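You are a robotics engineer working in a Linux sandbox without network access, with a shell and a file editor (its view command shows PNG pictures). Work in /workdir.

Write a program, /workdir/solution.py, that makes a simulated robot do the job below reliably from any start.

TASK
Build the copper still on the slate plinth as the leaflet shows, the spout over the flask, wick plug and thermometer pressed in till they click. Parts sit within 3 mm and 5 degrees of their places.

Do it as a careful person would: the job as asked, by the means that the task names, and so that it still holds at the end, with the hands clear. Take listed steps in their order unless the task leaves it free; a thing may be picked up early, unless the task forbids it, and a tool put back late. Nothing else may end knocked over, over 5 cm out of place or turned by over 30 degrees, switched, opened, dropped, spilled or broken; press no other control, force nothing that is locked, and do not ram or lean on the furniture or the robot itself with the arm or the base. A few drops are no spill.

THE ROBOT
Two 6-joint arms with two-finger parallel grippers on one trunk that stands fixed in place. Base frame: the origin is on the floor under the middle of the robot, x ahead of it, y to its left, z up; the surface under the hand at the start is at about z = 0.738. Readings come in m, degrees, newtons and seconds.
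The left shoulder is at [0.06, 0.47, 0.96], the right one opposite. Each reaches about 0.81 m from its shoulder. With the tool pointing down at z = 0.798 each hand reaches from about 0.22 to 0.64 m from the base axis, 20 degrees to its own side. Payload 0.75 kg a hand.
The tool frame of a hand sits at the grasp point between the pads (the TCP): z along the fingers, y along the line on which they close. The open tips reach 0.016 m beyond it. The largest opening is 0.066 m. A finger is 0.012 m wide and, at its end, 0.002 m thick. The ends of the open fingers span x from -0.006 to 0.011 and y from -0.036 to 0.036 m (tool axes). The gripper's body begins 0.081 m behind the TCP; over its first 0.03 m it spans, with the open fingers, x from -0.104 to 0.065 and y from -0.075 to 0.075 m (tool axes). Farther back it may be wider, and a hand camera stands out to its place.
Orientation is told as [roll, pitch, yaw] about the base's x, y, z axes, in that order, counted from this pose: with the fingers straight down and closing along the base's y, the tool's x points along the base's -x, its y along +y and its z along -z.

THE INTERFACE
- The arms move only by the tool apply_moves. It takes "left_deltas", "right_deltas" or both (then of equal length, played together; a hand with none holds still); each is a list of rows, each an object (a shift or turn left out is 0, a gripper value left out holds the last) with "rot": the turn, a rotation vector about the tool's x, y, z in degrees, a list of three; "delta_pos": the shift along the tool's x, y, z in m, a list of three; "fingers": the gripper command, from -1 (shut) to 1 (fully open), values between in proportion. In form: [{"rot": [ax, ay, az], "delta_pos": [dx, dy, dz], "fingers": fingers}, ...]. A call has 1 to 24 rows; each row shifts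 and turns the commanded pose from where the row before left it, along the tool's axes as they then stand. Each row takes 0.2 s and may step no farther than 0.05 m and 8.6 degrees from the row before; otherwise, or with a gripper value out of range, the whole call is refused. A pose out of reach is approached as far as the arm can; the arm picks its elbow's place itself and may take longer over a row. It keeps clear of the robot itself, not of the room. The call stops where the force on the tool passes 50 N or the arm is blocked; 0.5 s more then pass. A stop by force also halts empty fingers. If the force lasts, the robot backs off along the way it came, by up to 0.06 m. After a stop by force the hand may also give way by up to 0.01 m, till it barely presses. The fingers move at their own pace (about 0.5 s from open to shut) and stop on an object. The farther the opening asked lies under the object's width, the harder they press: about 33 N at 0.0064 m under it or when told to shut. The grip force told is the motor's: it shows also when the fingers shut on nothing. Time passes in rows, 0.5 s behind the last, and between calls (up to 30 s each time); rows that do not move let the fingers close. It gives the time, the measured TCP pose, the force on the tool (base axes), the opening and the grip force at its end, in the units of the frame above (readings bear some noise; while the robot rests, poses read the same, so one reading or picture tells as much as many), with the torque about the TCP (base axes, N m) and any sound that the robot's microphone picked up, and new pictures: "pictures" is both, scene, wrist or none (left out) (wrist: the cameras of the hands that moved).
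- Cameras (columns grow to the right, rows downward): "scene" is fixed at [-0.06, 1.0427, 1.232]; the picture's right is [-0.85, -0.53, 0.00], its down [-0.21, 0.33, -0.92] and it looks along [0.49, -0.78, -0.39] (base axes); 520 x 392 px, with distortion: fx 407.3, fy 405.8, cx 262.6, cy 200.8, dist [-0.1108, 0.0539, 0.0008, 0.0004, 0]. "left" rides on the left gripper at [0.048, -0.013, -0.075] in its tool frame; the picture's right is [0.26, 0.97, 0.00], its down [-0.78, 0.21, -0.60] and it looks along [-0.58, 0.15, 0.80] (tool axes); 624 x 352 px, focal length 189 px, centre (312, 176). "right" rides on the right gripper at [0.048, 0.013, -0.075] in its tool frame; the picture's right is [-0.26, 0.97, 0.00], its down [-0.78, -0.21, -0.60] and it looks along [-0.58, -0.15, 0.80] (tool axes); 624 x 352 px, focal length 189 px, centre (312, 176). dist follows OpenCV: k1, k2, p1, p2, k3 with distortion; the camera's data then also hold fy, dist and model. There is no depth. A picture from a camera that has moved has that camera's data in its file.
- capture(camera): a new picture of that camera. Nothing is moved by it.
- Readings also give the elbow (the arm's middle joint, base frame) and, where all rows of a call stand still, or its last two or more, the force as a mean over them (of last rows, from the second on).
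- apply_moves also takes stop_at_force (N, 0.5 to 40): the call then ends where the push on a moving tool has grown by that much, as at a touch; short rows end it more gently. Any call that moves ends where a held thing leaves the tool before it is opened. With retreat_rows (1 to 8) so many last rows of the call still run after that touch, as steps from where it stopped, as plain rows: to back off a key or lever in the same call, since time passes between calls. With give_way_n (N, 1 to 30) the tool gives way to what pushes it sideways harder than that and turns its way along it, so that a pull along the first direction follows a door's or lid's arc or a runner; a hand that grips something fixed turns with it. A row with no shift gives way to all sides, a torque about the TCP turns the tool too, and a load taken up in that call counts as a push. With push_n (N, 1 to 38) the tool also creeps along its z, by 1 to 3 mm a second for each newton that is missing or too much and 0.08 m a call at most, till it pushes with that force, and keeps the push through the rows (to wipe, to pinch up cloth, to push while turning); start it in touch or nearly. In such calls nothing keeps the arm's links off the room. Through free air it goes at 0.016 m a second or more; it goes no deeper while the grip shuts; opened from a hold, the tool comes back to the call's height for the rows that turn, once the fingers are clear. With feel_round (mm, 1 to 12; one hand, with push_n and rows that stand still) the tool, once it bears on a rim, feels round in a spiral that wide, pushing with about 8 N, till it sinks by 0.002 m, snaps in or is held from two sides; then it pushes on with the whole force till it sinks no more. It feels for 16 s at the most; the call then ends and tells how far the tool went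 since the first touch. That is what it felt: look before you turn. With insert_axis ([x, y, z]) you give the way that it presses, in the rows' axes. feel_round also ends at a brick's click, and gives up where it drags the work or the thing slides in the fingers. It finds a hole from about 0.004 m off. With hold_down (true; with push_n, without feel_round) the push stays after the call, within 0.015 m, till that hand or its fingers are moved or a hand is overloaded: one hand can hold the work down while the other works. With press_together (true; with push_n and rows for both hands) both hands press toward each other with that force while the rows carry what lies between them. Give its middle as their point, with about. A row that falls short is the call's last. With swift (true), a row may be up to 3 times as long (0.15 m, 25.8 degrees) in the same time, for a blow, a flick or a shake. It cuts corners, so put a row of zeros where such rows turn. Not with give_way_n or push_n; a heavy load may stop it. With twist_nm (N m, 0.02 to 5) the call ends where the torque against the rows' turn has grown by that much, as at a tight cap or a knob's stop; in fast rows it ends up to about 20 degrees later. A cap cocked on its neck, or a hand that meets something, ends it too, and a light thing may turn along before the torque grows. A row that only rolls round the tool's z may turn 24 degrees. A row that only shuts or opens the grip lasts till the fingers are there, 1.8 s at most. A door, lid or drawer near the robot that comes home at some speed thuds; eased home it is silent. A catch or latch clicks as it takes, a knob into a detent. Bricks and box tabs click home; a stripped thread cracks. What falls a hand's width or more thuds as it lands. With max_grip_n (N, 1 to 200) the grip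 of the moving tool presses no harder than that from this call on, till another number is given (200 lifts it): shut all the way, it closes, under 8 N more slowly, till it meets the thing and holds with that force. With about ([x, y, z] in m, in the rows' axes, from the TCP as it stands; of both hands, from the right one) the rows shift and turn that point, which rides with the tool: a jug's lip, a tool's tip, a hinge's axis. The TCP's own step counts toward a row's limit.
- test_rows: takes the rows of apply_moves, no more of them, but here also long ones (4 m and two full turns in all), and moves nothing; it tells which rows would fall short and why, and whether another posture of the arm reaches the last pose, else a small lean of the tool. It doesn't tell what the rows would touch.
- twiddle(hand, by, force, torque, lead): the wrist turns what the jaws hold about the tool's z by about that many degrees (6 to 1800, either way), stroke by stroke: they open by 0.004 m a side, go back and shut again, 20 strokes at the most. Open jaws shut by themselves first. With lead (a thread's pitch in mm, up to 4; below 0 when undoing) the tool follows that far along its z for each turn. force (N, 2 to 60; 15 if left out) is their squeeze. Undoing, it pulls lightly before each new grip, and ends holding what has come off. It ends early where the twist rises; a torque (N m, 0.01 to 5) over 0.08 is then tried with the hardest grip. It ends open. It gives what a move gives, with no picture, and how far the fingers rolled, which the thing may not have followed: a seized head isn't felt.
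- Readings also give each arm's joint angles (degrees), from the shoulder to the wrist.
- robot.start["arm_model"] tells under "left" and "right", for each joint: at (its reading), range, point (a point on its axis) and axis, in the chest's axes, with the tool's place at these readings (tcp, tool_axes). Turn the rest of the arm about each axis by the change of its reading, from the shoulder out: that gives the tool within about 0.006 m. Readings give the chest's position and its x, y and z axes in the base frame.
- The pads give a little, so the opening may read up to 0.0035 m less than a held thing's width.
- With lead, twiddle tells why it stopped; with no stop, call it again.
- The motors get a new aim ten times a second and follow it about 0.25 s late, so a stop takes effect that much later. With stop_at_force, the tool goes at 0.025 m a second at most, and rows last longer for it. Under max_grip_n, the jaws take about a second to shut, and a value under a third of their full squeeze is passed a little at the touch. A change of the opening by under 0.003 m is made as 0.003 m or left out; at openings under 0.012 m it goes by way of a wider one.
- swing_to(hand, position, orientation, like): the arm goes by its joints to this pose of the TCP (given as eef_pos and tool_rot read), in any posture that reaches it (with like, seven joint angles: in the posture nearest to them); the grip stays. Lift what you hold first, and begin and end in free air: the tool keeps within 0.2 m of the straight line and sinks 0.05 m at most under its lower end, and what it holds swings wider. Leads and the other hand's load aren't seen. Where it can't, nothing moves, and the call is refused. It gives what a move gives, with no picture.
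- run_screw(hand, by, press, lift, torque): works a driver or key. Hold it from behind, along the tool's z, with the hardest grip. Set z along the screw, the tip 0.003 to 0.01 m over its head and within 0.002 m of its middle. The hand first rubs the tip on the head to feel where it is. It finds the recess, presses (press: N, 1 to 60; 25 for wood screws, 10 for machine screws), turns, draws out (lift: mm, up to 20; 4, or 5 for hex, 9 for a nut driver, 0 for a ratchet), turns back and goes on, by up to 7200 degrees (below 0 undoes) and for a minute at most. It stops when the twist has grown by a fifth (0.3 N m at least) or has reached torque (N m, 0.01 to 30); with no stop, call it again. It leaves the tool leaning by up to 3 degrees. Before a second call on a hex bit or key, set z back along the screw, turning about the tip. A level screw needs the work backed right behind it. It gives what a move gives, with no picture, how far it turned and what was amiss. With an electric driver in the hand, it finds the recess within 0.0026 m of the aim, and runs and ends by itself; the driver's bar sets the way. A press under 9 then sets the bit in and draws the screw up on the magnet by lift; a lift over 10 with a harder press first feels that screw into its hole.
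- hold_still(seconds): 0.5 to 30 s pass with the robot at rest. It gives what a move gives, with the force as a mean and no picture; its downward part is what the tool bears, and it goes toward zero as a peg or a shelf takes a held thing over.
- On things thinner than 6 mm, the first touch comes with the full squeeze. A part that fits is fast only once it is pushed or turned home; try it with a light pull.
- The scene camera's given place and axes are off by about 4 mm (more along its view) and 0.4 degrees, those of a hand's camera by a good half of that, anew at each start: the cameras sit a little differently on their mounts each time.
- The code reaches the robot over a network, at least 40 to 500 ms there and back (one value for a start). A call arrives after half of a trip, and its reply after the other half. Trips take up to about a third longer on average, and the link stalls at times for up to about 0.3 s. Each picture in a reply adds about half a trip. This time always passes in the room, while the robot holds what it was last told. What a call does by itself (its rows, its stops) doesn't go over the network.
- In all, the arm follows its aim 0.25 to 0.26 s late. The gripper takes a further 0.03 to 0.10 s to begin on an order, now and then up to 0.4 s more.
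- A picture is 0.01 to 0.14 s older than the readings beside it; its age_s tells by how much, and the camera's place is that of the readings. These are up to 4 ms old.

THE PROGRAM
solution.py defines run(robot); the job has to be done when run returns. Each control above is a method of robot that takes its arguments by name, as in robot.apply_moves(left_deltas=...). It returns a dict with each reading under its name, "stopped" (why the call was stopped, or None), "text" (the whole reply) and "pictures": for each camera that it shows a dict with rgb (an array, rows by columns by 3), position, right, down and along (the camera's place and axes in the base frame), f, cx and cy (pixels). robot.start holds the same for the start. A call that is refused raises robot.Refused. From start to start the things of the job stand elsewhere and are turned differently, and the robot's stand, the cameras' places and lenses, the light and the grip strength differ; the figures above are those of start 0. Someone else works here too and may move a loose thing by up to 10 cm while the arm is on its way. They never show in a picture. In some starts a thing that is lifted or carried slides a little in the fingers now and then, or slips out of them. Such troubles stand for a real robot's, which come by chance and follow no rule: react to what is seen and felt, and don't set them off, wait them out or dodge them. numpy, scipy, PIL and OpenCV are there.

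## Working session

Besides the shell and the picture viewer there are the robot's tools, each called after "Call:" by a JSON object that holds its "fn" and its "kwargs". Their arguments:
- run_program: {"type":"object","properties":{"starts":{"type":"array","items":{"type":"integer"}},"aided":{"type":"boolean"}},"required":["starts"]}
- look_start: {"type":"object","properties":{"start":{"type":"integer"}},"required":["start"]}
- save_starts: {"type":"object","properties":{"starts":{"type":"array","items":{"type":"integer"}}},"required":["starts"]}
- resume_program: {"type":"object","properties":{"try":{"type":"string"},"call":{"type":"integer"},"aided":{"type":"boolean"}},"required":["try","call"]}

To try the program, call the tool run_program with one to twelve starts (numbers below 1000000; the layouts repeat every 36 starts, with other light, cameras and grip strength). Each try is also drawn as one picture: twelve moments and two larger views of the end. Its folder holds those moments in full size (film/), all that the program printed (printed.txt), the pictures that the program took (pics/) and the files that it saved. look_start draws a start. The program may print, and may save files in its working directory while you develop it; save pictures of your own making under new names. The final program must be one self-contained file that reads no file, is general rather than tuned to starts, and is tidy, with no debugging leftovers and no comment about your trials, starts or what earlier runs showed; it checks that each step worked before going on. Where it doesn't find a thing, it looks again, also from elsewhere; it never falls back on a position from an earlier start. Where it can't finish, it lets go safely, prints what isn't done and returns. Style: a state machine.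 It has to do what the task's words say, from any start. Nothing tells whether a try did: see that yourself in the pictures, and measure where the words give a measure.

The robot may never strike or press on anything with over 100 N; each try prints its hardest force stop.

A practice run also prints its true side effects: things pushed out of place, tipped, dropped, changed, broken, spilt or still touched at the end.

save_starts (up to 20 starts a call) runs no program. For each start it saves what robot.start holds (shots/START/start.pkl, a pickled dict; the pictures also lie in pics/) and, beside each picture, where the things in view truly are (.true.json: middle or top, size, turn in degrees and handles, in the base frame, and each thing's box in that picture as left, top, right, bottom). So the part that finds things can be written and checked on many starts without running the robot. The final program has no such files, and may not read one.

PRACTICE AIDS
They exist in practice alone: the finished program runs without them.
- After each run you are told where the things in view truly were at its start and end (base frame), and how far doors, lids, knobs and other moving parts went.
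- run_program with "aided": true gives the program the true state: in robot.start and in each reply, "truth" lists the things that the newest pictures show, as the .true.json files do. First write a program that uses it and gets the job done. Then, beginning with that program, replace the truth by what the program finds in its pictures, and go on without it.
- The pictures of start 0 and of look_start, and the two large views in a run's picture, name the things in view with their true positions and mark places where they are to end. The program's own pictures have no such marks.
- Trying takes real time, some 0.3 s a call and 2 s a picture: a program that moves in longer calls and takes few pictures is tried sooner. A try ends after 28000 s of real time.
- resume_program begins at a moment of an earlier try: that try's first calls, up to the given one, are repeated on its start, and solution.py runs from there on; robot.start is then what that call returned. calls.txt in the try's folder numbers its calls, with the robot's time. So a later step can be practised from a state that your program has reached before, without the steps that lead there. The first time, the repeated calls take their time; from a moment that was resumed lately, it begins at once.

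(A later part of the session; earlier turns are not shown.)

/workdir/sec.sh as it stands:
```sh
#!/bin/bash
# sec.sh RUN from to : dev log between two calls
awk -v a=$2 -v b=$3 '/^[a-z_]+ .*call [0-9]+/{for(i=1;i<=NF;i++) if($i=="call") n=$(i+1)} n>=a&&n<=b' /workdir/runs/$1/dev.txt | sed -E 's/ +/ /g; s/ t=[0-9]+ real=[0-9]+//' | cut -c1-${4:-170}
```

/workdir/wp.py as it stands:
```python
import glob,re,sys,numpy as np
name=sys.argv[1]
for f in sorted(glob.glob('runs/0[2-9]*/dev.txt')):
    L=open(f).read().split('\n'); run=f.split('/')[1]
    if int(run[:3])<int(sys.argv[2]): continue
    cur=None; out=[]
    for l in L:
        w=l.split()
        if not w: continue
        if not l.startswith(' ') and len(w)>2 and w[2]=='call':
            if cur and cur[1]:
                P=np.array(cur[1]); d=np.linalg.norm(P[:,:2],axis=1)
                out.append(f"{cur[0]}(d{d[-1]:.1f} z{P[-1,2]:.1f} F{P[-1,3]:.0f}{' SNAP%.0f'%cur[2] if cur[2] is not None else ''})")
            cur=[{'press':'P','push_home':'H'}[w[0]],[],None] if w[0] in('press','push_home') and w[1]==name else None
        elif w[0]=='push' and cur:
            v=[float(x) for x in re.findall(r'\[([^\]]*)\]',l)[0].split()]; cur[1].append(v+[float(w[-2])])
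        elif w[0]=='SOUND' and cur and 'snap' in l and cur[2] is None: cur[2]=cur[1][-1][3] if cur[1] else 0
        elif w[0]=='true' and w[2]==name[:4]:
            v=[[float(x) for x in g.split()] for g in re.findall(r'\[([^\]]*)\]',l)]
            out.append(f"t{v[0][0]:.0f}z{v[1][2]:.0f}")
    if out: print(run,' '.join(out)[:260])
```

```bash
cd /workdir && cat src/g_world.py
```

```text
# ---------------------------------------------------------------- what is known of the room

MOUNT = {hand: pose([0.0478, side * 0.0125, -0.0747], Rotation.from_matrix(np.array(
    [[-side * 0.2558, 0.9667, 0], [-0.7757, -side * 0.2052, -0.5968], [-0.577, -side * 0.1528, 0.8023]]).T).as_matrix())
    for hand, side in (("left", -1), ("right", 1))}
POSTURE_ERROR = np.array([0.15, 0.25, 0.25, 0.3, 0.3, 0.3])
ARM_ERROR = np.r_[1.2, 1.2, 1.2, 3, 3, 3, POSTURE_ERROR, [4 * MM] * 3]
BALL = unit(np.array([(x, y, z) for x in (-1, 0, 1) for y in (-1, 0, 1) for z in (-1, 0, 1) if x or y or z]))


class FingerEdges(Shape):
    """The outline of the open fingers, by which a camera's place on its hand is measured."""

    def __init__(self):
        lines = [(FINGER_TIP[0], FINGER_TIP[1], 0.1, 0.9, 6), (FINGER_TIP[3], FINGER_HEEL[3], 0.03, 0.8, 40),
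                 (FINGER_TIP[0], FINGER_HEEL[0], 0.03, 0.7, 40)]
        points = np.vstack([a + np.linspace(s0, s1, n)[:, None] * (b - a) for a, b, s0, s1, n in lines])
        runs = np.vstack([np.tile(unit(b - a), (n, 1)) for a, b, _, _, n in lines])
        runs = np.vstack([runs, runs * [1, -1, 1]])
        self.creases = np.hstack([np.vstack(both_fingers(points, WIDEST)), runs, runs])
        self.solids = self.back = ()
        self.middle, self.radius = np.zeros(3), 0.0


class Thing:
    """A pose that hangs on a parent (an arm, another thing or nothing), with six entries in the world's covariance."""

    def __init__(self, name, parent, local, index):
        self.name, self.parent, self.local, self.index = name, parent, local, slice(index, index + 6)
        self.shape = SHAPES.get(name)
        self.found = False          # it has been found once
        self.known = False          # its place is known now
        self.moved = False          # a hand has been at it
        self.built = False          # it sits where the leaflet shows it

    @property
    def T(self):
        return self.parent.T @ self.local if self.parent else self.local

    @property
    def body(self):
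        return Body(self.name, self.shape, self.T)

    def own_jacobian(self, pivot):
        T = self.T
        R = T[:3, :3]
        return np.block([[R, np.cross(R.T, pivot - T[:3, 3]).T], [0 * R, R]])

    def jacobian(self, pivot):
        J = self.parent.jacobian(pivot) if self.parent else np.zeros((6, STATES))
        J[:, self.index] = self.own_jacobian(pivot)
        return J

    def correct(self, change):
        self.local = self.local @ pose(change[:3], turn(change[3:]))


def sliding(arm, shift, lean, height, spin):
    """The covariance by which an arm's load may move about the line between the pads, told about the load's middle."""
    carried = np.eye(6)
    carried[:3, 3:] = np.cross(np.eye(3), arm.load.body.middle - apply(arm.T, FINGER_TIP[:2].mean(0))).T
    return carried @ scatter(shift, lean, height, spin, arm.T[:3, 1]) @ carried.T


class World:
    """One Kalman filter over the arms' errors, the cameras' mounts, the table and all things on it."""

    def __init__(self, robot):
        self.robot, self.P = robot, np.zeros((STATES, STATES))
        self.arms = [Arm(robot, "left", 0), Arm(robot, "right", 15)]
        indices = iter(range(30, STATES, 6))
        self.table = Thing("table", None, pose([0.45, 0, 0.74]), next(indices))
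        self.P[self.table.index, self.table.index] = scatter(0, 0, height=10)
        self.things = {name: Thing(name, self.table, np.eye(4), next(indices)) for name in SHAPES}
        for arm in self.arms:
            self.P[arm.index, arm.index] = np.diag(ARM_ERROR) ** 2
            arm.camera = Thing("camera", arm, MOUNT[arm.hand], next(indices))
            self.P[arm.camera.index, arm.camera.index] = scatter(1.4, 0.25, height=3)
        self.ground = None
        self.frames = [*self.arms, *[arm.camera for arm in self.arms], self.table, *self.things.values()]

    @property
    def floor(self):
        return self.table.T[2, 3]

    def other(self, arm):
        return self.arms[arm is self.arms[0]]

    def bodies(self, *without):
        return [t.body for t in self.things.values() if t.known and t not in without]

    # The filter.

    def update(self, H, S, step, after=0.0):
        """Takes in that the quantities H x, of covariance S, were found at step with the covariance after."""
        K = np.linalg.solve(S, H @ self.P).T
        self.P -= K @ (S - after) @ K.T
        self.P = (self.P + self.P.T) / 2
        change = K @ step
        for frame in self.frames:
            frame.correct(change[frame.index])

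    def loosen(self, thing, S):
        """The thing may have moved: adds a covariance, told in base axes about its middle."""
        back = np.linalg.inv(thing.own_jacobian(thing.body.middle))
        self.P[thing.index, thing.index] += back @ S @ back.T

    def drift(self, arm, least=0.0):
        """The part of the arm's errors that goes with its posture changes as it moves."""
        keep = math.exp(-np.sum((arm.q - arm.settled_at) ** 2) / 35 ** 2 - least)
        arm.settled_at, i = arm.q.copy(), slice(arm.index.start + 6, arm.index.start + 12)
        self.P[i] *= keep
        self.P[:, i] *= keep
        self.P[i, i] += np.diag(POSTURE_ERROR ** 2) * (1 - keep ** 2)
        arm.correct(np.r_[np.zeros(6), arm.errors[6:12] * (keep - 1), np.zeros(3)])

    def hang(self, thing, parent):
        """From now on the thing moves with that parent."""
        T = thing.T
        old = thing.jacobian(T[:3, 3]) - parent.jacobian(T[:3, 3])
        A = np.eye(STATES)
        A[thing.index] = np.linalg.solve(thing.own_jacobian(T[:3, 3]), old)
        self.P = A @ self.P @ A.T
        thing.parent, thing.local = parent, inv(parent.T) @ T

    def put(self, thing, T, S, parent=None):
        """Forgets where the thing was: it is at T, within the covariance S, on the parent or the table."""
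        thing.parent = parent or self.table
        thing.local, thing.known, thing.found = inv(thing.parent.T) @ T, True, True
        self.P[thing.index] = self.P[:, thing.index] = 0
        self.loosen(thing, S)

    def tie(self, thing, frame, T, pivot, noise):
        """Takes in that the thing is at T, which moves with the frame, within the noise (about the pivot)."""
        H = thing.jacobian(pivot) - frame.jacobian(pivot)
        carried = T @ inv(thing.T)
        self.update(H, H @ self.P @ H.T + noise, np.r_[apply(carried, pivot) - pivot, rotvec(carried)])

    def doubt(self, thing, frame, pivot):
        """The covariance of a thing's pose as seen from a frame."""
        H = thing.jacobian(pivot) - frame.jacobian(pivot)
        return H @ self.P @ H.T

    # Pictures.

    def shoot(self, arm):
        """A picture from the resting arm, with the readings that go with it."""
        reply = arm.send([{"delta_pos": [0.0, 0.0, 0.0]}], pictures="wrist")
        self.other(arm).read(reply)
        for each in self.arms:
            self.drift(each)
            if each.load and not each.holds():
                each.give_up(f"the {each.load.name} left the tool")
        return reply["pictures"][arm.hand]

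    def picture(self, arm):
        """A new view, with the hands masked out."""
        shot = self.shoot(arm)
        other = self.other(arm)
        balls = [middle + radius * BALL for middle, radius in zip(*other.body_balls(other.angles))]
        view = View(shot, arm.camera.T, arm.fingers() + other.fingers() + balls)
        view.arm, view.q = arm, arm.q
        return view

    @contextmanager
    def recall(self, view):
        """Lets the arm stand, in thought, where it took the view."""
        arm, now = view.arm, view.arm.q
        arm.q = view.q
        self.drift(arm)
        view.camera = arm.camera.T
        yield arm
        view.camera, arm.q = arm.camera.T, now
        self.drift(arm)

    def measure_mount(self, arm):
        """Finds the camera's place on the hand from the open fingers in its picture."""
        view = View(self.shoot(arm), arm.camera.T)
        H = arm.jacobian(arm.T[:3, 3]) - arm.camera.jacobian(arm.T[:3, 3])
        S = H @ self.P @ H.T + scatter(0.2, 0.05)
        match = fit(view, Body("fingers", FingerEdges(), arm.T), S)
        if match and match.support > 0.5:
            self.update(H, S, match.step, match.covariance)
            return True
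        return False

    def match(self, view, thing, slack=None):
        """Fits one thing to the view and takes in the result; slack is a covariance by which it may have moved.

        Gives True if it is there, False if it isn't and None if the view can't tell."""
        arm, body = view.arm, thing.body
        view.camera = arm.camera.T
        others, sight = self.bodies(thing), body.middle - view.camera[:3, 3]
        distance, edges = np.linalg.norm(sight), Edges(view, body, others)
        H = thing.jacobian(body.middle) - arm.camera.jacobian(body.middle)
        S = H @ self.P @ H.T + scatter(0.2 + 1.2 * distance, 0.02 / body.shape.radius,
                                       0.3 + distance * (2 + 0.2 / body.shape.radius), axis=sight / distance)
        match = fit(view, body, S, others, edges)
        if match and slack is not None and match.merit < 0.7:
            moved = fit(view, body, S + slack, others, edges)
            gain = 0.23 if thing.parent in self.arms and match.merit > 0.3 else 0.1
            if moved and moved.merit > max(match.merit + gain, 0.35):
                match, S = moved, S + slack
                self.loosen(thing, slack)
        if match is None or match.merit < 0.27:
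            return False if match and match.count > 50 else None
        self.update(H, S, match.step, match.covariance)
        return True

    def absorb(self, view, slack):
        """Fits all known things to the view; gives what it told of each."""
        shown = [(len(Edges(view, t.body, self.bodies(t), cell=4)), t) for t in self.things.values() if t.known]
        seen = {thing: self.match(view, thing, slack.get(thing))
                for count, thing in sorted(shown, key=lambda pair: -pair[0]) if count >= 12}
        view.camera = view.arm.camera.T
        return seen

    def look(self, arm, slack=None):
        """Takes a picture and fits all known things to it; gives the view and what it told of each."""
        view, slack = self.picture(arm), {self.things["holder"]: scatter(6, 0, 0, 5), **(slack or {})}
        for each in self.arms:
            if each.load:
                self.loosen(each.load, sliding(each, 0.2, 0.08, 0.05, 0.3) * (each is arm))
                slack[each.load] = sliding(each, 2.5, 3, 0.2, 9)
        seen = self.absorb(view, slack)
        if seen.get(arm.load) is False:
            self.find_load(view)
            raise Trouble(f"the {arm.load.name} has swung between the fingers")
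        if self.things["cooler"] in slack:
            find_spout(self, view)
        return view, seen

    def find_load(self, view):
        """Takes in how far the load of the view's arm has swung about the line between the pads, if that shows."""
        arm, load = view.arm, view.arm.load
        S, pivot = sliding(arm, 3, 3, 0.5, 9), apply(arm.T, FINGER_TIP[:2].mean(0) - 0.006 * UP)
        poses = [nudged(load.T, np.r_[0, 0, 0, angle * arm.T[:3, 1]], pivot) for angle in np.radians(np.arange(-120, 121, 15))]
        matches = [match for match in (fit(view, load.body.at(T), S, self.bodies(load)) for T in poses) if match and match.count > 50]
        best = max(matches, key=lambda match: match.merit, default=None)
        if best and best.merit > 0.35:
            self.put(load, best.body.T, best.covariance + scatter(1, 1), arm)

    def review(self, views):
        """Fits all known things to earlier views afresh; gives those that the views speak against."""
        for arm in self.arms:
            self.P[arm.index, arm.index] += np.diag(0.2 * ARM_ERROR) ** 2
        votes = {thing: 0 for thing in self.things.values() if thing.known}
        for thing in votes:
            self.loosen(thing, scatter(2, 0, 0, 1) if thing.parent is self.table else scatter(0.5, 0.2))
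        for view in views:
            with self.recall(view):
                for thing, there in self.absorb(view, {}).items():
                    votes[thing] += {True: 1, False: -1, None: 0}[there]
        return [thing for thing in votes if votes[thing] < 0]

    def stray(self, body, views, seat):
        """The body at a pose nearby, but not sunk into its seat, that the views bear out clearly better, if there is one."""
        others = self.bodies(self.things[body.name])

        def merit(candidate):
            return sum(m.merit for m in (fit(view, candidate, scatter(0.7, 0.5), others) for view in views) if m)

        matches = [fit(view, body.at(shifted(body.T, rise * UP)), scatter(4, 6), others) for view in views for rise in (0, 0.01)]
        best = max((match.body for match in matches if match and (match.body.T - seat)[2, 3] > -0.003), key=merit, default=body)
        return best if merit(best) > merit(body) + 0.09 * len(views) else None

    # Taking and leaving things.

    def take(self, arm, thing):
        """The fingers have shut on the thing: it rides along with them."""
        self.drift(arm, 0.03)
        self.hang(thing, arm)
        arm.load, arm.held, thing.built = thing, arm.opening, False
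        self.loosen(thing, sliding(arm, 0.4, 1.5, 2.0, 1.0))

    def square(self, arm, pad):
        """Takes in that the axis of the load runs square between the pads, at that point (in the tool frame)."""
        T, across, pad = arm.load.T, arm.T[:3, 1], apply(arm.T, pad)
        axis = T[:3, 2]
        point = T[:3, 3] + axis * ((pad - T[:3, 3]) @ axis)
        squared = turn_between(axis, axis - across * (axis @ across))
        T = nudged(T, np.r_[across * ((pad - point) @ across), rotvec(squared)], point)
        noise = scatter(100, 0, 0.3, axis=across) + scatter(0, 100, 0, 0.5, axis=unit(np.cross(across, axis)))
        self.tie(arm.load, arm, T, point, noise)

    def leave(self, arm, parent):
        """The fingers have opened: the load stays on the parent."""
        self.drift(arm, 0.03)
        self.hang(arm.load, parent)
        arm.load = None

    def lay(self, thing):
        """Takes in that the thing rests on the table."""
        T, middle = thing.T, thing.body.middle
        if upright(T):
            T = nudged(T, np.r_[0, 0, 0, rotvec(turn_between(T[:3, 2], UP))], middle)
        T = shifted(T, (self.floor - thing.body.at(T).bottom) * UP)
        self.tie(thing, self.table, T, middle, scatter(100, 0.2 if upright(T) else 100, 0.3, 100))
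```

```bash
cd /workdir && grep -n "class Step" -A62 src/h_plan.py; grep -n "band" src/*.py | head -20; ./sec.sh 061_start248 960 1000 260
```

```text
src/c_parts.py:72:    band: float             # the height at which it is gripped
src/c_parts.py:91:        sparing = replace(self, band=2 * self.band - self.brim if head_down else self.brim, reach=3, play=8, risk=4.0)
src/c_parts.py:92:        by_ends = replace(self, width=length, band=length / 2, reach=5, play=12, risk=5.0, endwise=True)
src/h_plan.py:113:    G[..., :3, 3] = (step.band * UP - R @ pad_point(step) / MM) * MM
src/h_plan.py:170:    return top + (step.reach + 22.5 - step.band * T[2, 2]) * MM
src/h_plan.py:398:    tools = seat_pose(world, step) @ grips(replace(step, band=step.head + step.depth, reach=0))
src/j_job.py:492:            keels = gap < step.caught and np.linalg.norm((arm.T - anchor)[:2, 3]) > 0.12 * step.band * MM
insert thermometer call 967
 look 970 r 0.2s ther(0.57,59,2) ther(0.61,59,0) | err vs pipe [ 1.1 0. -1.4] tilt 0.1/[2]
 look 971 l 0.2s pipe(0.56,107,2) | err vs pipe [ 1. 0. -1.4] tilt 0.1/[2]
 settle 4x [-0.4 0.3 0.5] [ 0. -0.1 -0.1]
 sink 979 True 0.1,-0.5,16.0(F-0.5) 1.0,0.4,10.6(o-0.37 F0.9) 1.7,1.2,9.3(o-0.37 F1.2) 3.1,2.9,7.5(o0.28 F9.7) 2.6,2.5,7.2(o0.64 F8.5)
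press thermometer call 979
 look 980 r 0.2s ther(0.57,61,1) ther(0.56,60,0) pipeNone | err vs pipe [ 2. 1.2 -0. ] tilt 1.0/[1]
 look 981 l 0.2s pipe(0.55,105,2) | err vs pipe [0.8 0.4 0.2] tilt 1.0/[1]
release thermometer call 981
 SOUND 983 ['heard: thud']
check thermometer call 984
 look 985 r 0.2s ther(0.11,84,6) pipe(0.53,62,2) | err vs pipe [ 12.1 -142.6 258.9] tilt 0.2/[49]
 look 986 l 0.2s pipe(0.59,94,1) ther(0.07,39,0) | err vs pipe [ 12. -142.6 259. ] tilt 0.2/[49]
 stray thermometer [ 3.2 -12.1 4.7] 8
 true seat ther [49] [ 19.6 -141.8 -257.4] pl [ 17.9 -141.3 -257.9] est [-3.5 -1.3 2.2]
 look 987 r 0.2s pipe(0.52,72,2) ther(0.38,65,6) | err vs pipe [ 15.6 -153.9 268.4] tilt 7.4/[49]
 look 988 l 0.2s pipe(0.53,127,2) ther(0.05,16,0) | err vs pipe [ 15.6 -153.9 268.5] tilt 7.5/[49]
choose thermometer call 988
approach thermometer call 988 right onto=pipe risk=0 cost=2.7 q=[36. 33. 62. 6. 33. -3.]
 travel l 1 -> [ -0. -45. 124. 1. 71. -0.] off [-0.1 -0.3 -0.6 0.7 0.5 -0.2]
 travel r 2 -> [36. 32. 56. 5. 40. -2.] off [ 0.2 -0.8 1.1 -0.5 -0.3 0.5]
 look 994 r 0.2s ther(0.17,111,1) ther(0.17,115,1) pipe(0.54,65,2) | err vs plin [ 17.3 -152.9 270. ] tilt 7.5/[49]
TROUBLE 994 approach the thermometer is not where it was
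recover thermometer call 994
survey thermometer call 995
 travel r 1 -> [ 1. -47. 126. -1. 70. 1.] off [ 1. -2.3 1. -0.5 -0.3 1.2]
 travel l 1 -> [ -8. -27. 136. -1. 72. 7.] off [ 1. -0. 0.2 -0.7 0.2 0.9]
 travel l 1 -> [ -9. 1. 108. -0. 70. 7.] off [-0.1 0.4 -1.1 -0.2 -0. 0.2]
 travel l 1 -> [-9. 18. 87. 0. 65. 6.] off [ 0.1 -0.2 1.1 0.2 -0.8 -0.2]
 travel l 1 -> [-31. 28. 69. -0. 67. -15.] off [-0.9 0.3 -1.1 -0.4 0.9 -0.2]
 travel l 1 -> [-45. 38. 57. 0. 58. -30.] off [-0.3 0.3 -0.2 0.1 0.5 0.1]
 travel l 1 -> [-54. 34. 62. -0. 73. -40.] off [ 0.4 1.6 0.1 -0.2 -0.1 -0.1]
 travel l 1 -> [-39. 15. 89. 0. 76. -24.] off [ 0.6 -0.1 -0.2 0.1 0. 0.3]
 travel l 1 -> [-65. 21. 79. 0. 73. -49.] off [-0.5 0. -0.9 0.1 0.7 0. ]
 travel l 1 -> [-57. 2. 107. -0. 71. -42.] off [-0.2 -1. 1.3 -0. -0.6 -0.5]
 travel l 1 -> [-41. -15. 126. 0. 69. -26.] off [-0. -0.5 0.4 0. -0.6 -0.4]
 travel l 1 -> [ 1. -46. 126. -1. 70. 2.] off [ 1.3 -0.6 0.5 -0.8 -0.1 1.6]
 travel r 1 -> [ 10. -27. 136. 1. 72. -5.] off [-0.2 0.4 -0.3 0.9 0.4 -0.2]
 travel r 1 -> [ 9. -1. 109. 0. 70. -6.] off [-0.5 -0.3 -1. 0.4 -0.5 0.1]
 travel r 1 -> [ 9. 18. 87. 0. 66. -6.] off [ 0.1 0.6 -0.3 0.3 -0.3 -0.3]
 travel r 1 -> [31. 28. 70. 0. 67. 15.] off [ 0.1 0.8 -1.1 0. 0.9 -0.5]
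 travel r 2 -> [56. 32. 63. -0. 73. 41.] off [ 0.8 -0.5 0.9 -0.3 -0.2 0.9]
 travel r 1 -> [39. 16. 89. 0. 76. 25.] off [-0.6 1.3 -0.8 0.1 0.3 -0.5]
 travel r 1 -> [65. 21. 80. 0. 73. 49.] off [ 0. -0.4 0.1 0.3 0.2 -0.5]
 travel r 1 -> [ 57. 3. 105. 0. 71. 42.] off [-0.2 0.1 -0.4 0. 0. 0.1]
 travel r 1 -> [ 42. -15. 126. 0. 70. 27.] off [ 0.3 -0.6 -0. 0.1 0.5 0.2]
 travel r 1 -> [ -2. -46. 125. 1. 70. -2.] off [-1.7 -1.1 -0.2 0.6 0.4 -1.7]
```

```bash
cd /workdir && ./ds.sh 061_start232 061_start248; grep -n "find wick" runs/061_start232/dev.txt | cut -c1-200 | head -30;  grep -n "find thermometer" runs/061_start248/dev.txt | cut -c1-200 | head -30; python wp.py thermometer 55 | cut -c1-260 | tail -32
```

```text
== 061_start232
surv@8 no-cool no-coil no-pipe no-ther no-wick insp@52 insp@59 | burn@68Rc2 | flas@131Rc1 | pill@178Rc1 surv@228 no-wick insp@274 surv@281 insp@326 insp@333 insp@339 surv@347 no-wick insp@392 insp@399 insp@407 surv@418 insp@463 insp@470 no-wick insp@480 insp@489 insp@499 <Not in place: wick, stove, boiler, sieve, column, dome, cooler, coil, > <VERDICT wick 370.5 z-25.8 t111 y-0; stove 208.5 z-20.5 t0 y-0; boiler 323.6 z-70.5 t0 y-0; sieve 300.6 z-130.0 t0 y-0; column 351.9 z-140.5 t0 y0; dome 496.0 z-180.5 t0 y>
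== 061_start248
surv@8 no-boil stray pipe [-4.7 0.8 7.8] 2 no-ther no-wick insp@52 insp@58 | plin@64R>tc9 | burn@94L>tc5 | burn@122Rc3 retr@171 | flas@193Rc1 | pill@242Rc1 <TROUBLE 254 lift the right arm fell short (stopped in row 5 (right han> surv@258 | pill@303Rc1 | wick@351R>tc8 | wick@382Rc5 t1 s1.0z7 p1.2 e1.0 push@422 snap442 | stov@449L>tc7 | stov@475Rc4 | boil@534Lc5 t0 s1.4 p2.2 e1.4 | siev@590Rc3 t0 s1.4 p2.1 e2.1 | colu@638Rc2 | dome@698Lc6 | cool@754Rc4 | coil@811Rc1 t0 s0.6 p2.1 e0.7 | pipe@873Rc4 | ther@937Rc3 thud983 stray thermometer [ 3.2 -12.1 4.7] 8 t49 s143.1z-257 p142.4 e3.7 | ther@988Rc3 <TROUBLE 994 approach the thermometer is not where it was> surv@995 no-coil no-ther insp@1039 insp@1049 surv@1058 insp@1103 surv@1110 insp@1155 no-ther surv@1162 insp@1206 <Not in place: thermometer> <VERDICT coil 2.1 z0.8 t0 y-0; thermometer 142.4 z-257.9 t49 y0;>
46:   find wick no  26,19@40,-40t127*5mm 14,20@62,38t60 7,22@25,-37t180 3s
54:   find wick no  42,17@41,-40t60*4mm 7,29@53,54t0 16,18@25,-37t127 4s
57:   find wick no  42,22@41,-41t60*5mm 15,18@24,-37t90 17,16@26,-42t0 3s
66:   find wick no  53,22@40,-40t90*3mm 8,29@53,53t180 17,15@23,-47t60 5s
76:   find wick no  50,22@40,-40t90*4mm 12,16@23,-46t180 15,14@26,-42t60 5s
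217:   find wick no  39,19@41,-40t60*5mm 9,28@53,53t180 11,21@48,-49t180 3s
226:   find wick no  52,21@40,-40t90*3mm 7,26@53,53t180 16,15@26,-42t180 5s
256:   find wick no  48,22@40,-40t90*5mm 12,26@25,-36t127 7,22@51,29t127 4s
265:   find wick no  51,21@40,-40t90*4mm 11,24@25,-36t0 9,22@51,28t90 5s
274:   find wick no  46,19@40,-40t90*4mm 11,21@26,-50t180 8,18@63,38t90 6s
283:   find wick no  51,20@40,-40t90*4mm 8,22@51,29t127 6,28@25,-36t90 8s
313:   find wick no  44,23@41,-40t127*1mm 7,41@53,54t0 9,26@55,29t180 4s
322:   find wick no  51,19@40,-40t90*4mm 8,32@56,-6t127 7,34@53,54t180 6s
331:   find wick no  49,20@40,-40t90*4mm 7,37@53,54t0 8,19@55,29t180 6s
341:   find wick no  46,19@40,-40t90*4mm 6,29@53,53t180 9,18@51,29t180 8s
370:   find wick no  42,18@41,-40t60*4mm 7,30@53,53t180 8,19@63,37t60 5s
379:   find wick no  45,17@40,-40t90*4mm 12,27@48,-49t180 8,30@53,53t180 8s
388:   find wick no  49,16@40,-40t90*4mm 6,30@53,54t0 10,21@63,37t60 8s
398:   find wick no  49,15@40,-40t90*3mm 12,21@25,-34t60 9,21@51,27t60 8s
408:   find wick no  53,18@40,-40t90*4mm 12,20@26,-42t180 9,23@27,-49t180 7s
417:   find wick no  51,16@40,-40t90*3mm 6,26@38,-3t0 5,27@53,53t180 9s
46:   find thermometer no  27,33@58,-40t0*8mm 17,33@58,-19t180 17,28@45,29t0 3s
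51:   find thermometer no  29,37@58,-39t0*1mm 36,26@58,-18t90 12,17@69,0t180 3s
55:   find thermometer no  29,36@58,-39t0*1mm 36,23@58,-20t90 17,14@69,-4t90 3s
65:   find thermometer YES *0mm 28,48@57,-39t0*0mm 35,28@58,-19t90 16,14@58,12t90 5s
778:   find thermometer no  9,24@57,64t90 12,16@49,0t90 10,14@52,-0t90 2s
788:   find thermometer no  7,25@55,65t49 9,16@50,-0t90 8,11@57,9t49*30mm 2s
791:   find thermometer no  7,24@55,66t49 8,22@57,64t90 9,14@53,-0t90 2s
800:   find thermometer no  9,18@59,11t90*15mm 10,17@52,-0t90 9,16@50,-0t90 3s
829:   find thermometer no  8,20@60,10t90*8mm 6,19@37,45t90 5,16@49,-1t49 4s
838:   find thermometer no  12,19@60,10t90*8mm 7,17@58,13t90 5,18@38,45t180 4s
867:   find thermometer no  12,17@67,-1t90 9,19@48,0t90 8,20@64,-1t49 4s
876:   find thermometer no  13,17@52,-0t90 10,17@58,13t90 10,15@55,-0t90 4s
905:   find thermometer no  14,18@65,-1t90 12,16@50,0t90 6,21@55,67t49 3s
914:   find thermometer no  10,19@60,11t90*15mm 8,17@65,-1t90 11,13@53,0t90 4s
056_start215 t0z-0
056_start217 t1z4 H(d1.1 z-3.5 F25 SNAP8) t0z0
056_start218 t1z0
060_start213 t1z4 H(d0.4 z-3.8 F26 SNAP0) t0z0
060_start216 P(d1.1 z5.3 F12) t1z6 H(d0.5 z-3.5 F34 SNAP24) t0z0
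060_start219 P(d1.8 z5.9 F11) t1z5 H(d1.4 z-5.3 F38 SNAP25) t0z0
060_start220 P(d2.0 z5.7 F10) t1z6 H(d0.3 z-4.2 F40 SNAP23) t0z0
060_start221 P(d1.1 z13.5 F12) P(d0.6 z13.3 F13) P(d0.9 z13.6 F13) P(d1.4 z5.9 F8) t1z6 H(d0.7 z-5.4 F42 SNAP27) t0z-0
061_start235 P(d0.8 z6.9 F12) t1z5 H(d1.0 z-7.0 F39 SNAP23) t0z-1
061_start237 t2z6 H(d1.5 z-4.2 F30 SNAP24) t0z0
061_start244 t0z5 H(d0.4 z-4.1 F22 SNAP6) t0z0
061_start248 t49z-257
```

```bash
cd /workdir && sed -n 55,114p src/c_parts.py; for r in runs/06[01]* runs/05[5-6]*; do echo $r; grep -A12 "^insert thermometer" $r/dev.txt | grep -E "sink|push" | sed -E 's/ +/ /g' | cut -c1-220 | tail -4; done
```

```text
                         Lathe(WHITE, [(0, 26), (14, 26), (14, 26.8), (0, 26.8)], rims=False, limbs=False), spacing=2),
}
KEYED = ("plinth", "holder", "cooler", "pipe")       # the things that are not round
SPOUT = Shape(*SHAPES["cooler"].solids[1:])
PIPE_IN_HOLDER = at(-60, 25, 12)
PIPE_FEET = np.array([(0, 0, 44), (PIPE_SPAN, 0, 0)]) * MM


@dataclass
class Step:
    """One step of the leaflet: where a part goes and how it is held."""
    name: str
    base: str               # the part that it sits on
    seat: np.ndarray        # its pose on that part
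    depth: float            # how far it goes down into its seat
    over: float             # how far it goes down past other parts before that
    width: float            # its width where it is gripped
    band: float             # the height at which it is gripped
    reach: float            # how far the finger tips go past that place
    brim: float             # the highest place at which it can be gripped
    keyed: bool = False     # its turn about the upright matters
    head: float = 0.0       # of a plug that clicks in: the height at which it is pressed,
    caught: float = 0.0     # the gap over its seat under which it stands in its hole,
    bears: tuple = ()       # and the forces (N) with which the gripping fingers press it before and after that
    settling: float = 0.6   # how far it moves away from the arm as it is set down and loaded
    play: float = 16.0      # by how much the open fingers are wider than it
    risk: float = 0.0       # what the planner charges for this grip
    endwise: bool = False   # the fingers close along its axis

    @property
    def clicks(self):
        return self.head > 0

    def kinds(self, head_down=False):
        """The step with each of its grips: the usual one, one that needs less room and, of a lying plug, one by its ends."""
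        length = SHAPES[self.name].high[2] / MM
        sparing = replace(self, band=2 * self.band - self.brim if head_down else self.brim, reach=3, play=8, risk=4.0)
        by_ends = replace(self, width=length, band=length / 2, reach=5, play=12, risk=5.0, endwise=True)
        return [self, sparing] + [by_ends] * self.clicks


STEPS = [
    Step("burner", "plinth", at(BURNER_RING, 0, SLAB), 7, 0, 42, 15, 4, 15.5),
    Step("flask", "plinth", at(FLASK_RING, 0, SLAB), 7, 0, 23, 54, 9, 57),
    Step("pillar", "plinth", at(PILLAR_RING, 0, SLAB), 7, 0, 52, 76, 12, 78),
    Step("wick", "burner", at(z=20), 8, 0, 19, 15.3, 4, 14.8, head=18.6, caught=7.2, bears=(8, 3), play=11),
    Step("stove", "plinth", at(BURNER_RING, 0, SLAB), 7, 39, 60, 51, 12, 54),
    Step("boiler", "stove", at(z=50), 8, 0, 52, 71, 8, 76),
    Step("sieve", "boiler", at(z=60), 20, 0, 12, 29, 8, 31),
    Step("column", "boiler", at(z=70), 10, 15, 52, 38, 14, 46),
    Step("dome", "column", at(z=40), 10, 0, 18, 58, 6, 60),
    Step("cooler", "pillar", at(z=74.2), 8, 0, 60, 66, 14, 75, keyed=True),
    Step("coil", "cooler", at(z=10.5), 72.5, 0, 18, 86, 8, 90, settling=1.0),
    Step("pipe", "dome", at(z=10), 10, 0, 18, 76.5, 5, 78, keyed=True, settling=1.1),
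    Step("thermometer", "pipe", at(z=69.5), 12.5, 0, 32, 20.5, 9, 21.5, head=26.7, caught=7.3, bears=(12, 4)),
]
ORDER = {step.name: number for number, step in enumerate(STEPS)}
# The plinth can be towed by any of its rings; here the seat is that ring's place.
TOWS = [Step("plinth", "table", at(x), 0, 0, width, 27, 2.5, 27, keyed=True)
        for x, width in ((BURNER_RING, 51), (PILLAR_RING, 56.6), (FLASK_RING, 50.6))]
runs/060_start213
 sink 928 True 0.1,-0.5,16.4(F0.2) 0.2,-0.4,13.4(o0.03 F2.1) 0.6,-0.2,11.1(o0.06 F2.0) 0.3,-0.1,8.1(o0.11 F1.4) 0.4,0.2,7.0(o0.23 F3.0) 1.0,0.5,5.7(o0.32 F4.2) 1.3,1.2,4.7(o0.08 F4.3) 1.3,1.3,4.7(o0.33 F6.3) 2.1,2.0,4.7(
runs/060_start216
 sink 879 True -0.3,0.4,15.8(F-1.7) -0.7,0.6,14.0(o0.03 F-0.6) -0.0,-0.2,13.4(o0.23 F0.2) 0.4,-0.2,12.1(o0.29 F1.0) 0.3,-0.0,10.0(o0.34 F3.4) 0.3,-0.0,9.8(o0.58 F4.7)
 push 880 at [ 0.4 -0.2 9.8] F 5.1 5.3
 push 881 at [ 0.9 -0.9 9.1] F 8.8 9.1
 push 882 at [ 0.8 -0.7 5.3] F 12.0 13.1
runs/060_start219
 sink 880 True 0.1,-0.4,16.4(F0.0) 0.6,0.1,13.1(o-0.04 F-2.2) 0.4,0.3,11.9(o0.10 F-0.5) 0.9,0.2,10.9(o0.16 F1.9) 1.0,0.1,10.8(o0.40 F2.9) 2.0,1.0,9.9(o0.20 F4.5) 2.1,1.1,9.9(o0.50 F6.5)
 push 881 at [1.8 0.3 5.9] F 11.2 11.7
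runs/060_start220
 sink 807 True 0.3,-0.3,16.8(F1.0) 0.2,-0.1,11.9(o-0.17 F-0.3) 1.1,0.3,10.7(o0.04 F0.9) 1.0,0.4,10.6(o0.21 F2.0) 1.3,1.5,9.7(o0.23 F2.3) 1.5,1.7,9.7(o0.47 F4.9)
 push 808 at [1.2 1.6 5.7] F 10.0 10.8
runs/060_start221
 push 901 at [-0.9 0.3 13.6] F 13.1 14.1
 sink 924 True -1.6,-1.6,17.7(F-0.9) -1.5,-1.6,12.2(o-0.16 F-0.3) -1.1,-1.3,10.8(o-0.03 F2.3) -0.4,-0.3,10.9(o0.12 F2.3) -0.4,-0.2,10.4(o0.33 F3.8) -0.2,-0.4,9.7(o0.50 F4.8)
 push 925 at [0.1 0.7 9.4] F 8.0 8.5
 push 926 at [0.4 1.3 5.9] F 8.4 8.9
runs/061_start232
runs/061_start235
 push 1049 at [ 0.8 -0.4 11.3] F 4.1 3.5
 push 1050 at [ 0.9 -0.3 9.5] F 10.1 11.0
 push 1051 at [ 0.7 -0.9 7.9] F 7.4 7.9
 push 1052 at [ 0.7 -0.3 6.9] F 12.0 12.8
runs/061_start237
 sink 1076 True 0.1,-0.4,18.7(F-0.1) 1.1,-1.0,16.2(o0.15 F2.5) 0.7,-0.7,11.6(o0.02 F1.3) 1.3,0.0,10.3(o0.09 F3.2) 1.5,0.5,10.2(o0.25 F2.9) 2.3,0.7,9.8(o0.14 F4.5) 2.4,0.8,9.6(o0.37 F5.9) 3.4,1.6,9.4(o0.18 F6.1) 4.3,2.3,9
runs/061_start244
 sink 951 True -0.7,-0.1,17.5(F-1.8) -0.1,0.3,15.9(o0.07 F0.0) 0.3,-0.1,12.2(o-0.01 F-1.0) 0.4,0.0,11.5(o0.17 F1.1) 0.9,0.1,9.8(o0.24 F1.9) 1.4,0.2,9.8(o0.44 F2.9) 1.9,0.8,6.9(o0.36 F3.9) 2.5,1.2,7.0(o0.64 F5.3)
runs/061_start248
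 sink 979 True 0.1,-0.5,16.0(F-0.5) 1.0,0.4,10.6(o-0.37 F0.9) 1.7,1.2,9.3(o-0.37 F1.2) 3.1,2.9,7.5(o0.28 F9.7) 2.6,2.5,7.2(o0.64 F8.5)
runs/055_start211
runs/056_start214
runs/056_start215
 sink 838 True -0.6,-0.3,16.6(F-1.4) -0.8,0.6,13.3(o0.15 F0.7) -0.6,-0.2,7.1(o-0.05 F-1.0) -0.4,0.2,5.6(o0.00 F1.3) -0.0,0.8,5.7(o0.25 F1.1) 0.3,1.0,2.2(o0.16 F1.2) 0.2,1.3,0.4(o0.26 F2.7) 0.5,1.4,0.2(o0.43 F2.6) 1.2,2.1
runs/056_start216
runs/056_start217
 sink 943 True -0.6,-0.2,16.0(F-1.8) -0.3,0.2,12.2(o-0.04 F-0.8) -0.2,0.6,11.4(o0.12 F1.0) -0.2,0.5,9.2(o0.13 F1.3) 0.5,0.9,9.1(o0.31 F2.7) 0.0,1.0,5.6(o0.16 F2.9) 0.1,0.9,5.3(o0.39 F4.0) 1.0,1.6,4.5(o0.54 F5.8)
runs/056_start218
 sink 859 True -0.5,-0.5,17.3(F0.6) -0.8,-0.2,17.3(o0.24 F-0.1) -0.4,0.2,13.3(o0.13 F0.2) -0.1,0.3,11.4(o0.18 F1.5) -0.2,0.0,7.5(o0.12 F0.5) -0.1,0.4,6.5(o0.20 F1.1) 0.1,0.7,6.2(o0.40 F3.3) 0.1,0.9,2.2(o0.18 F1.2) 0.3,1.
```

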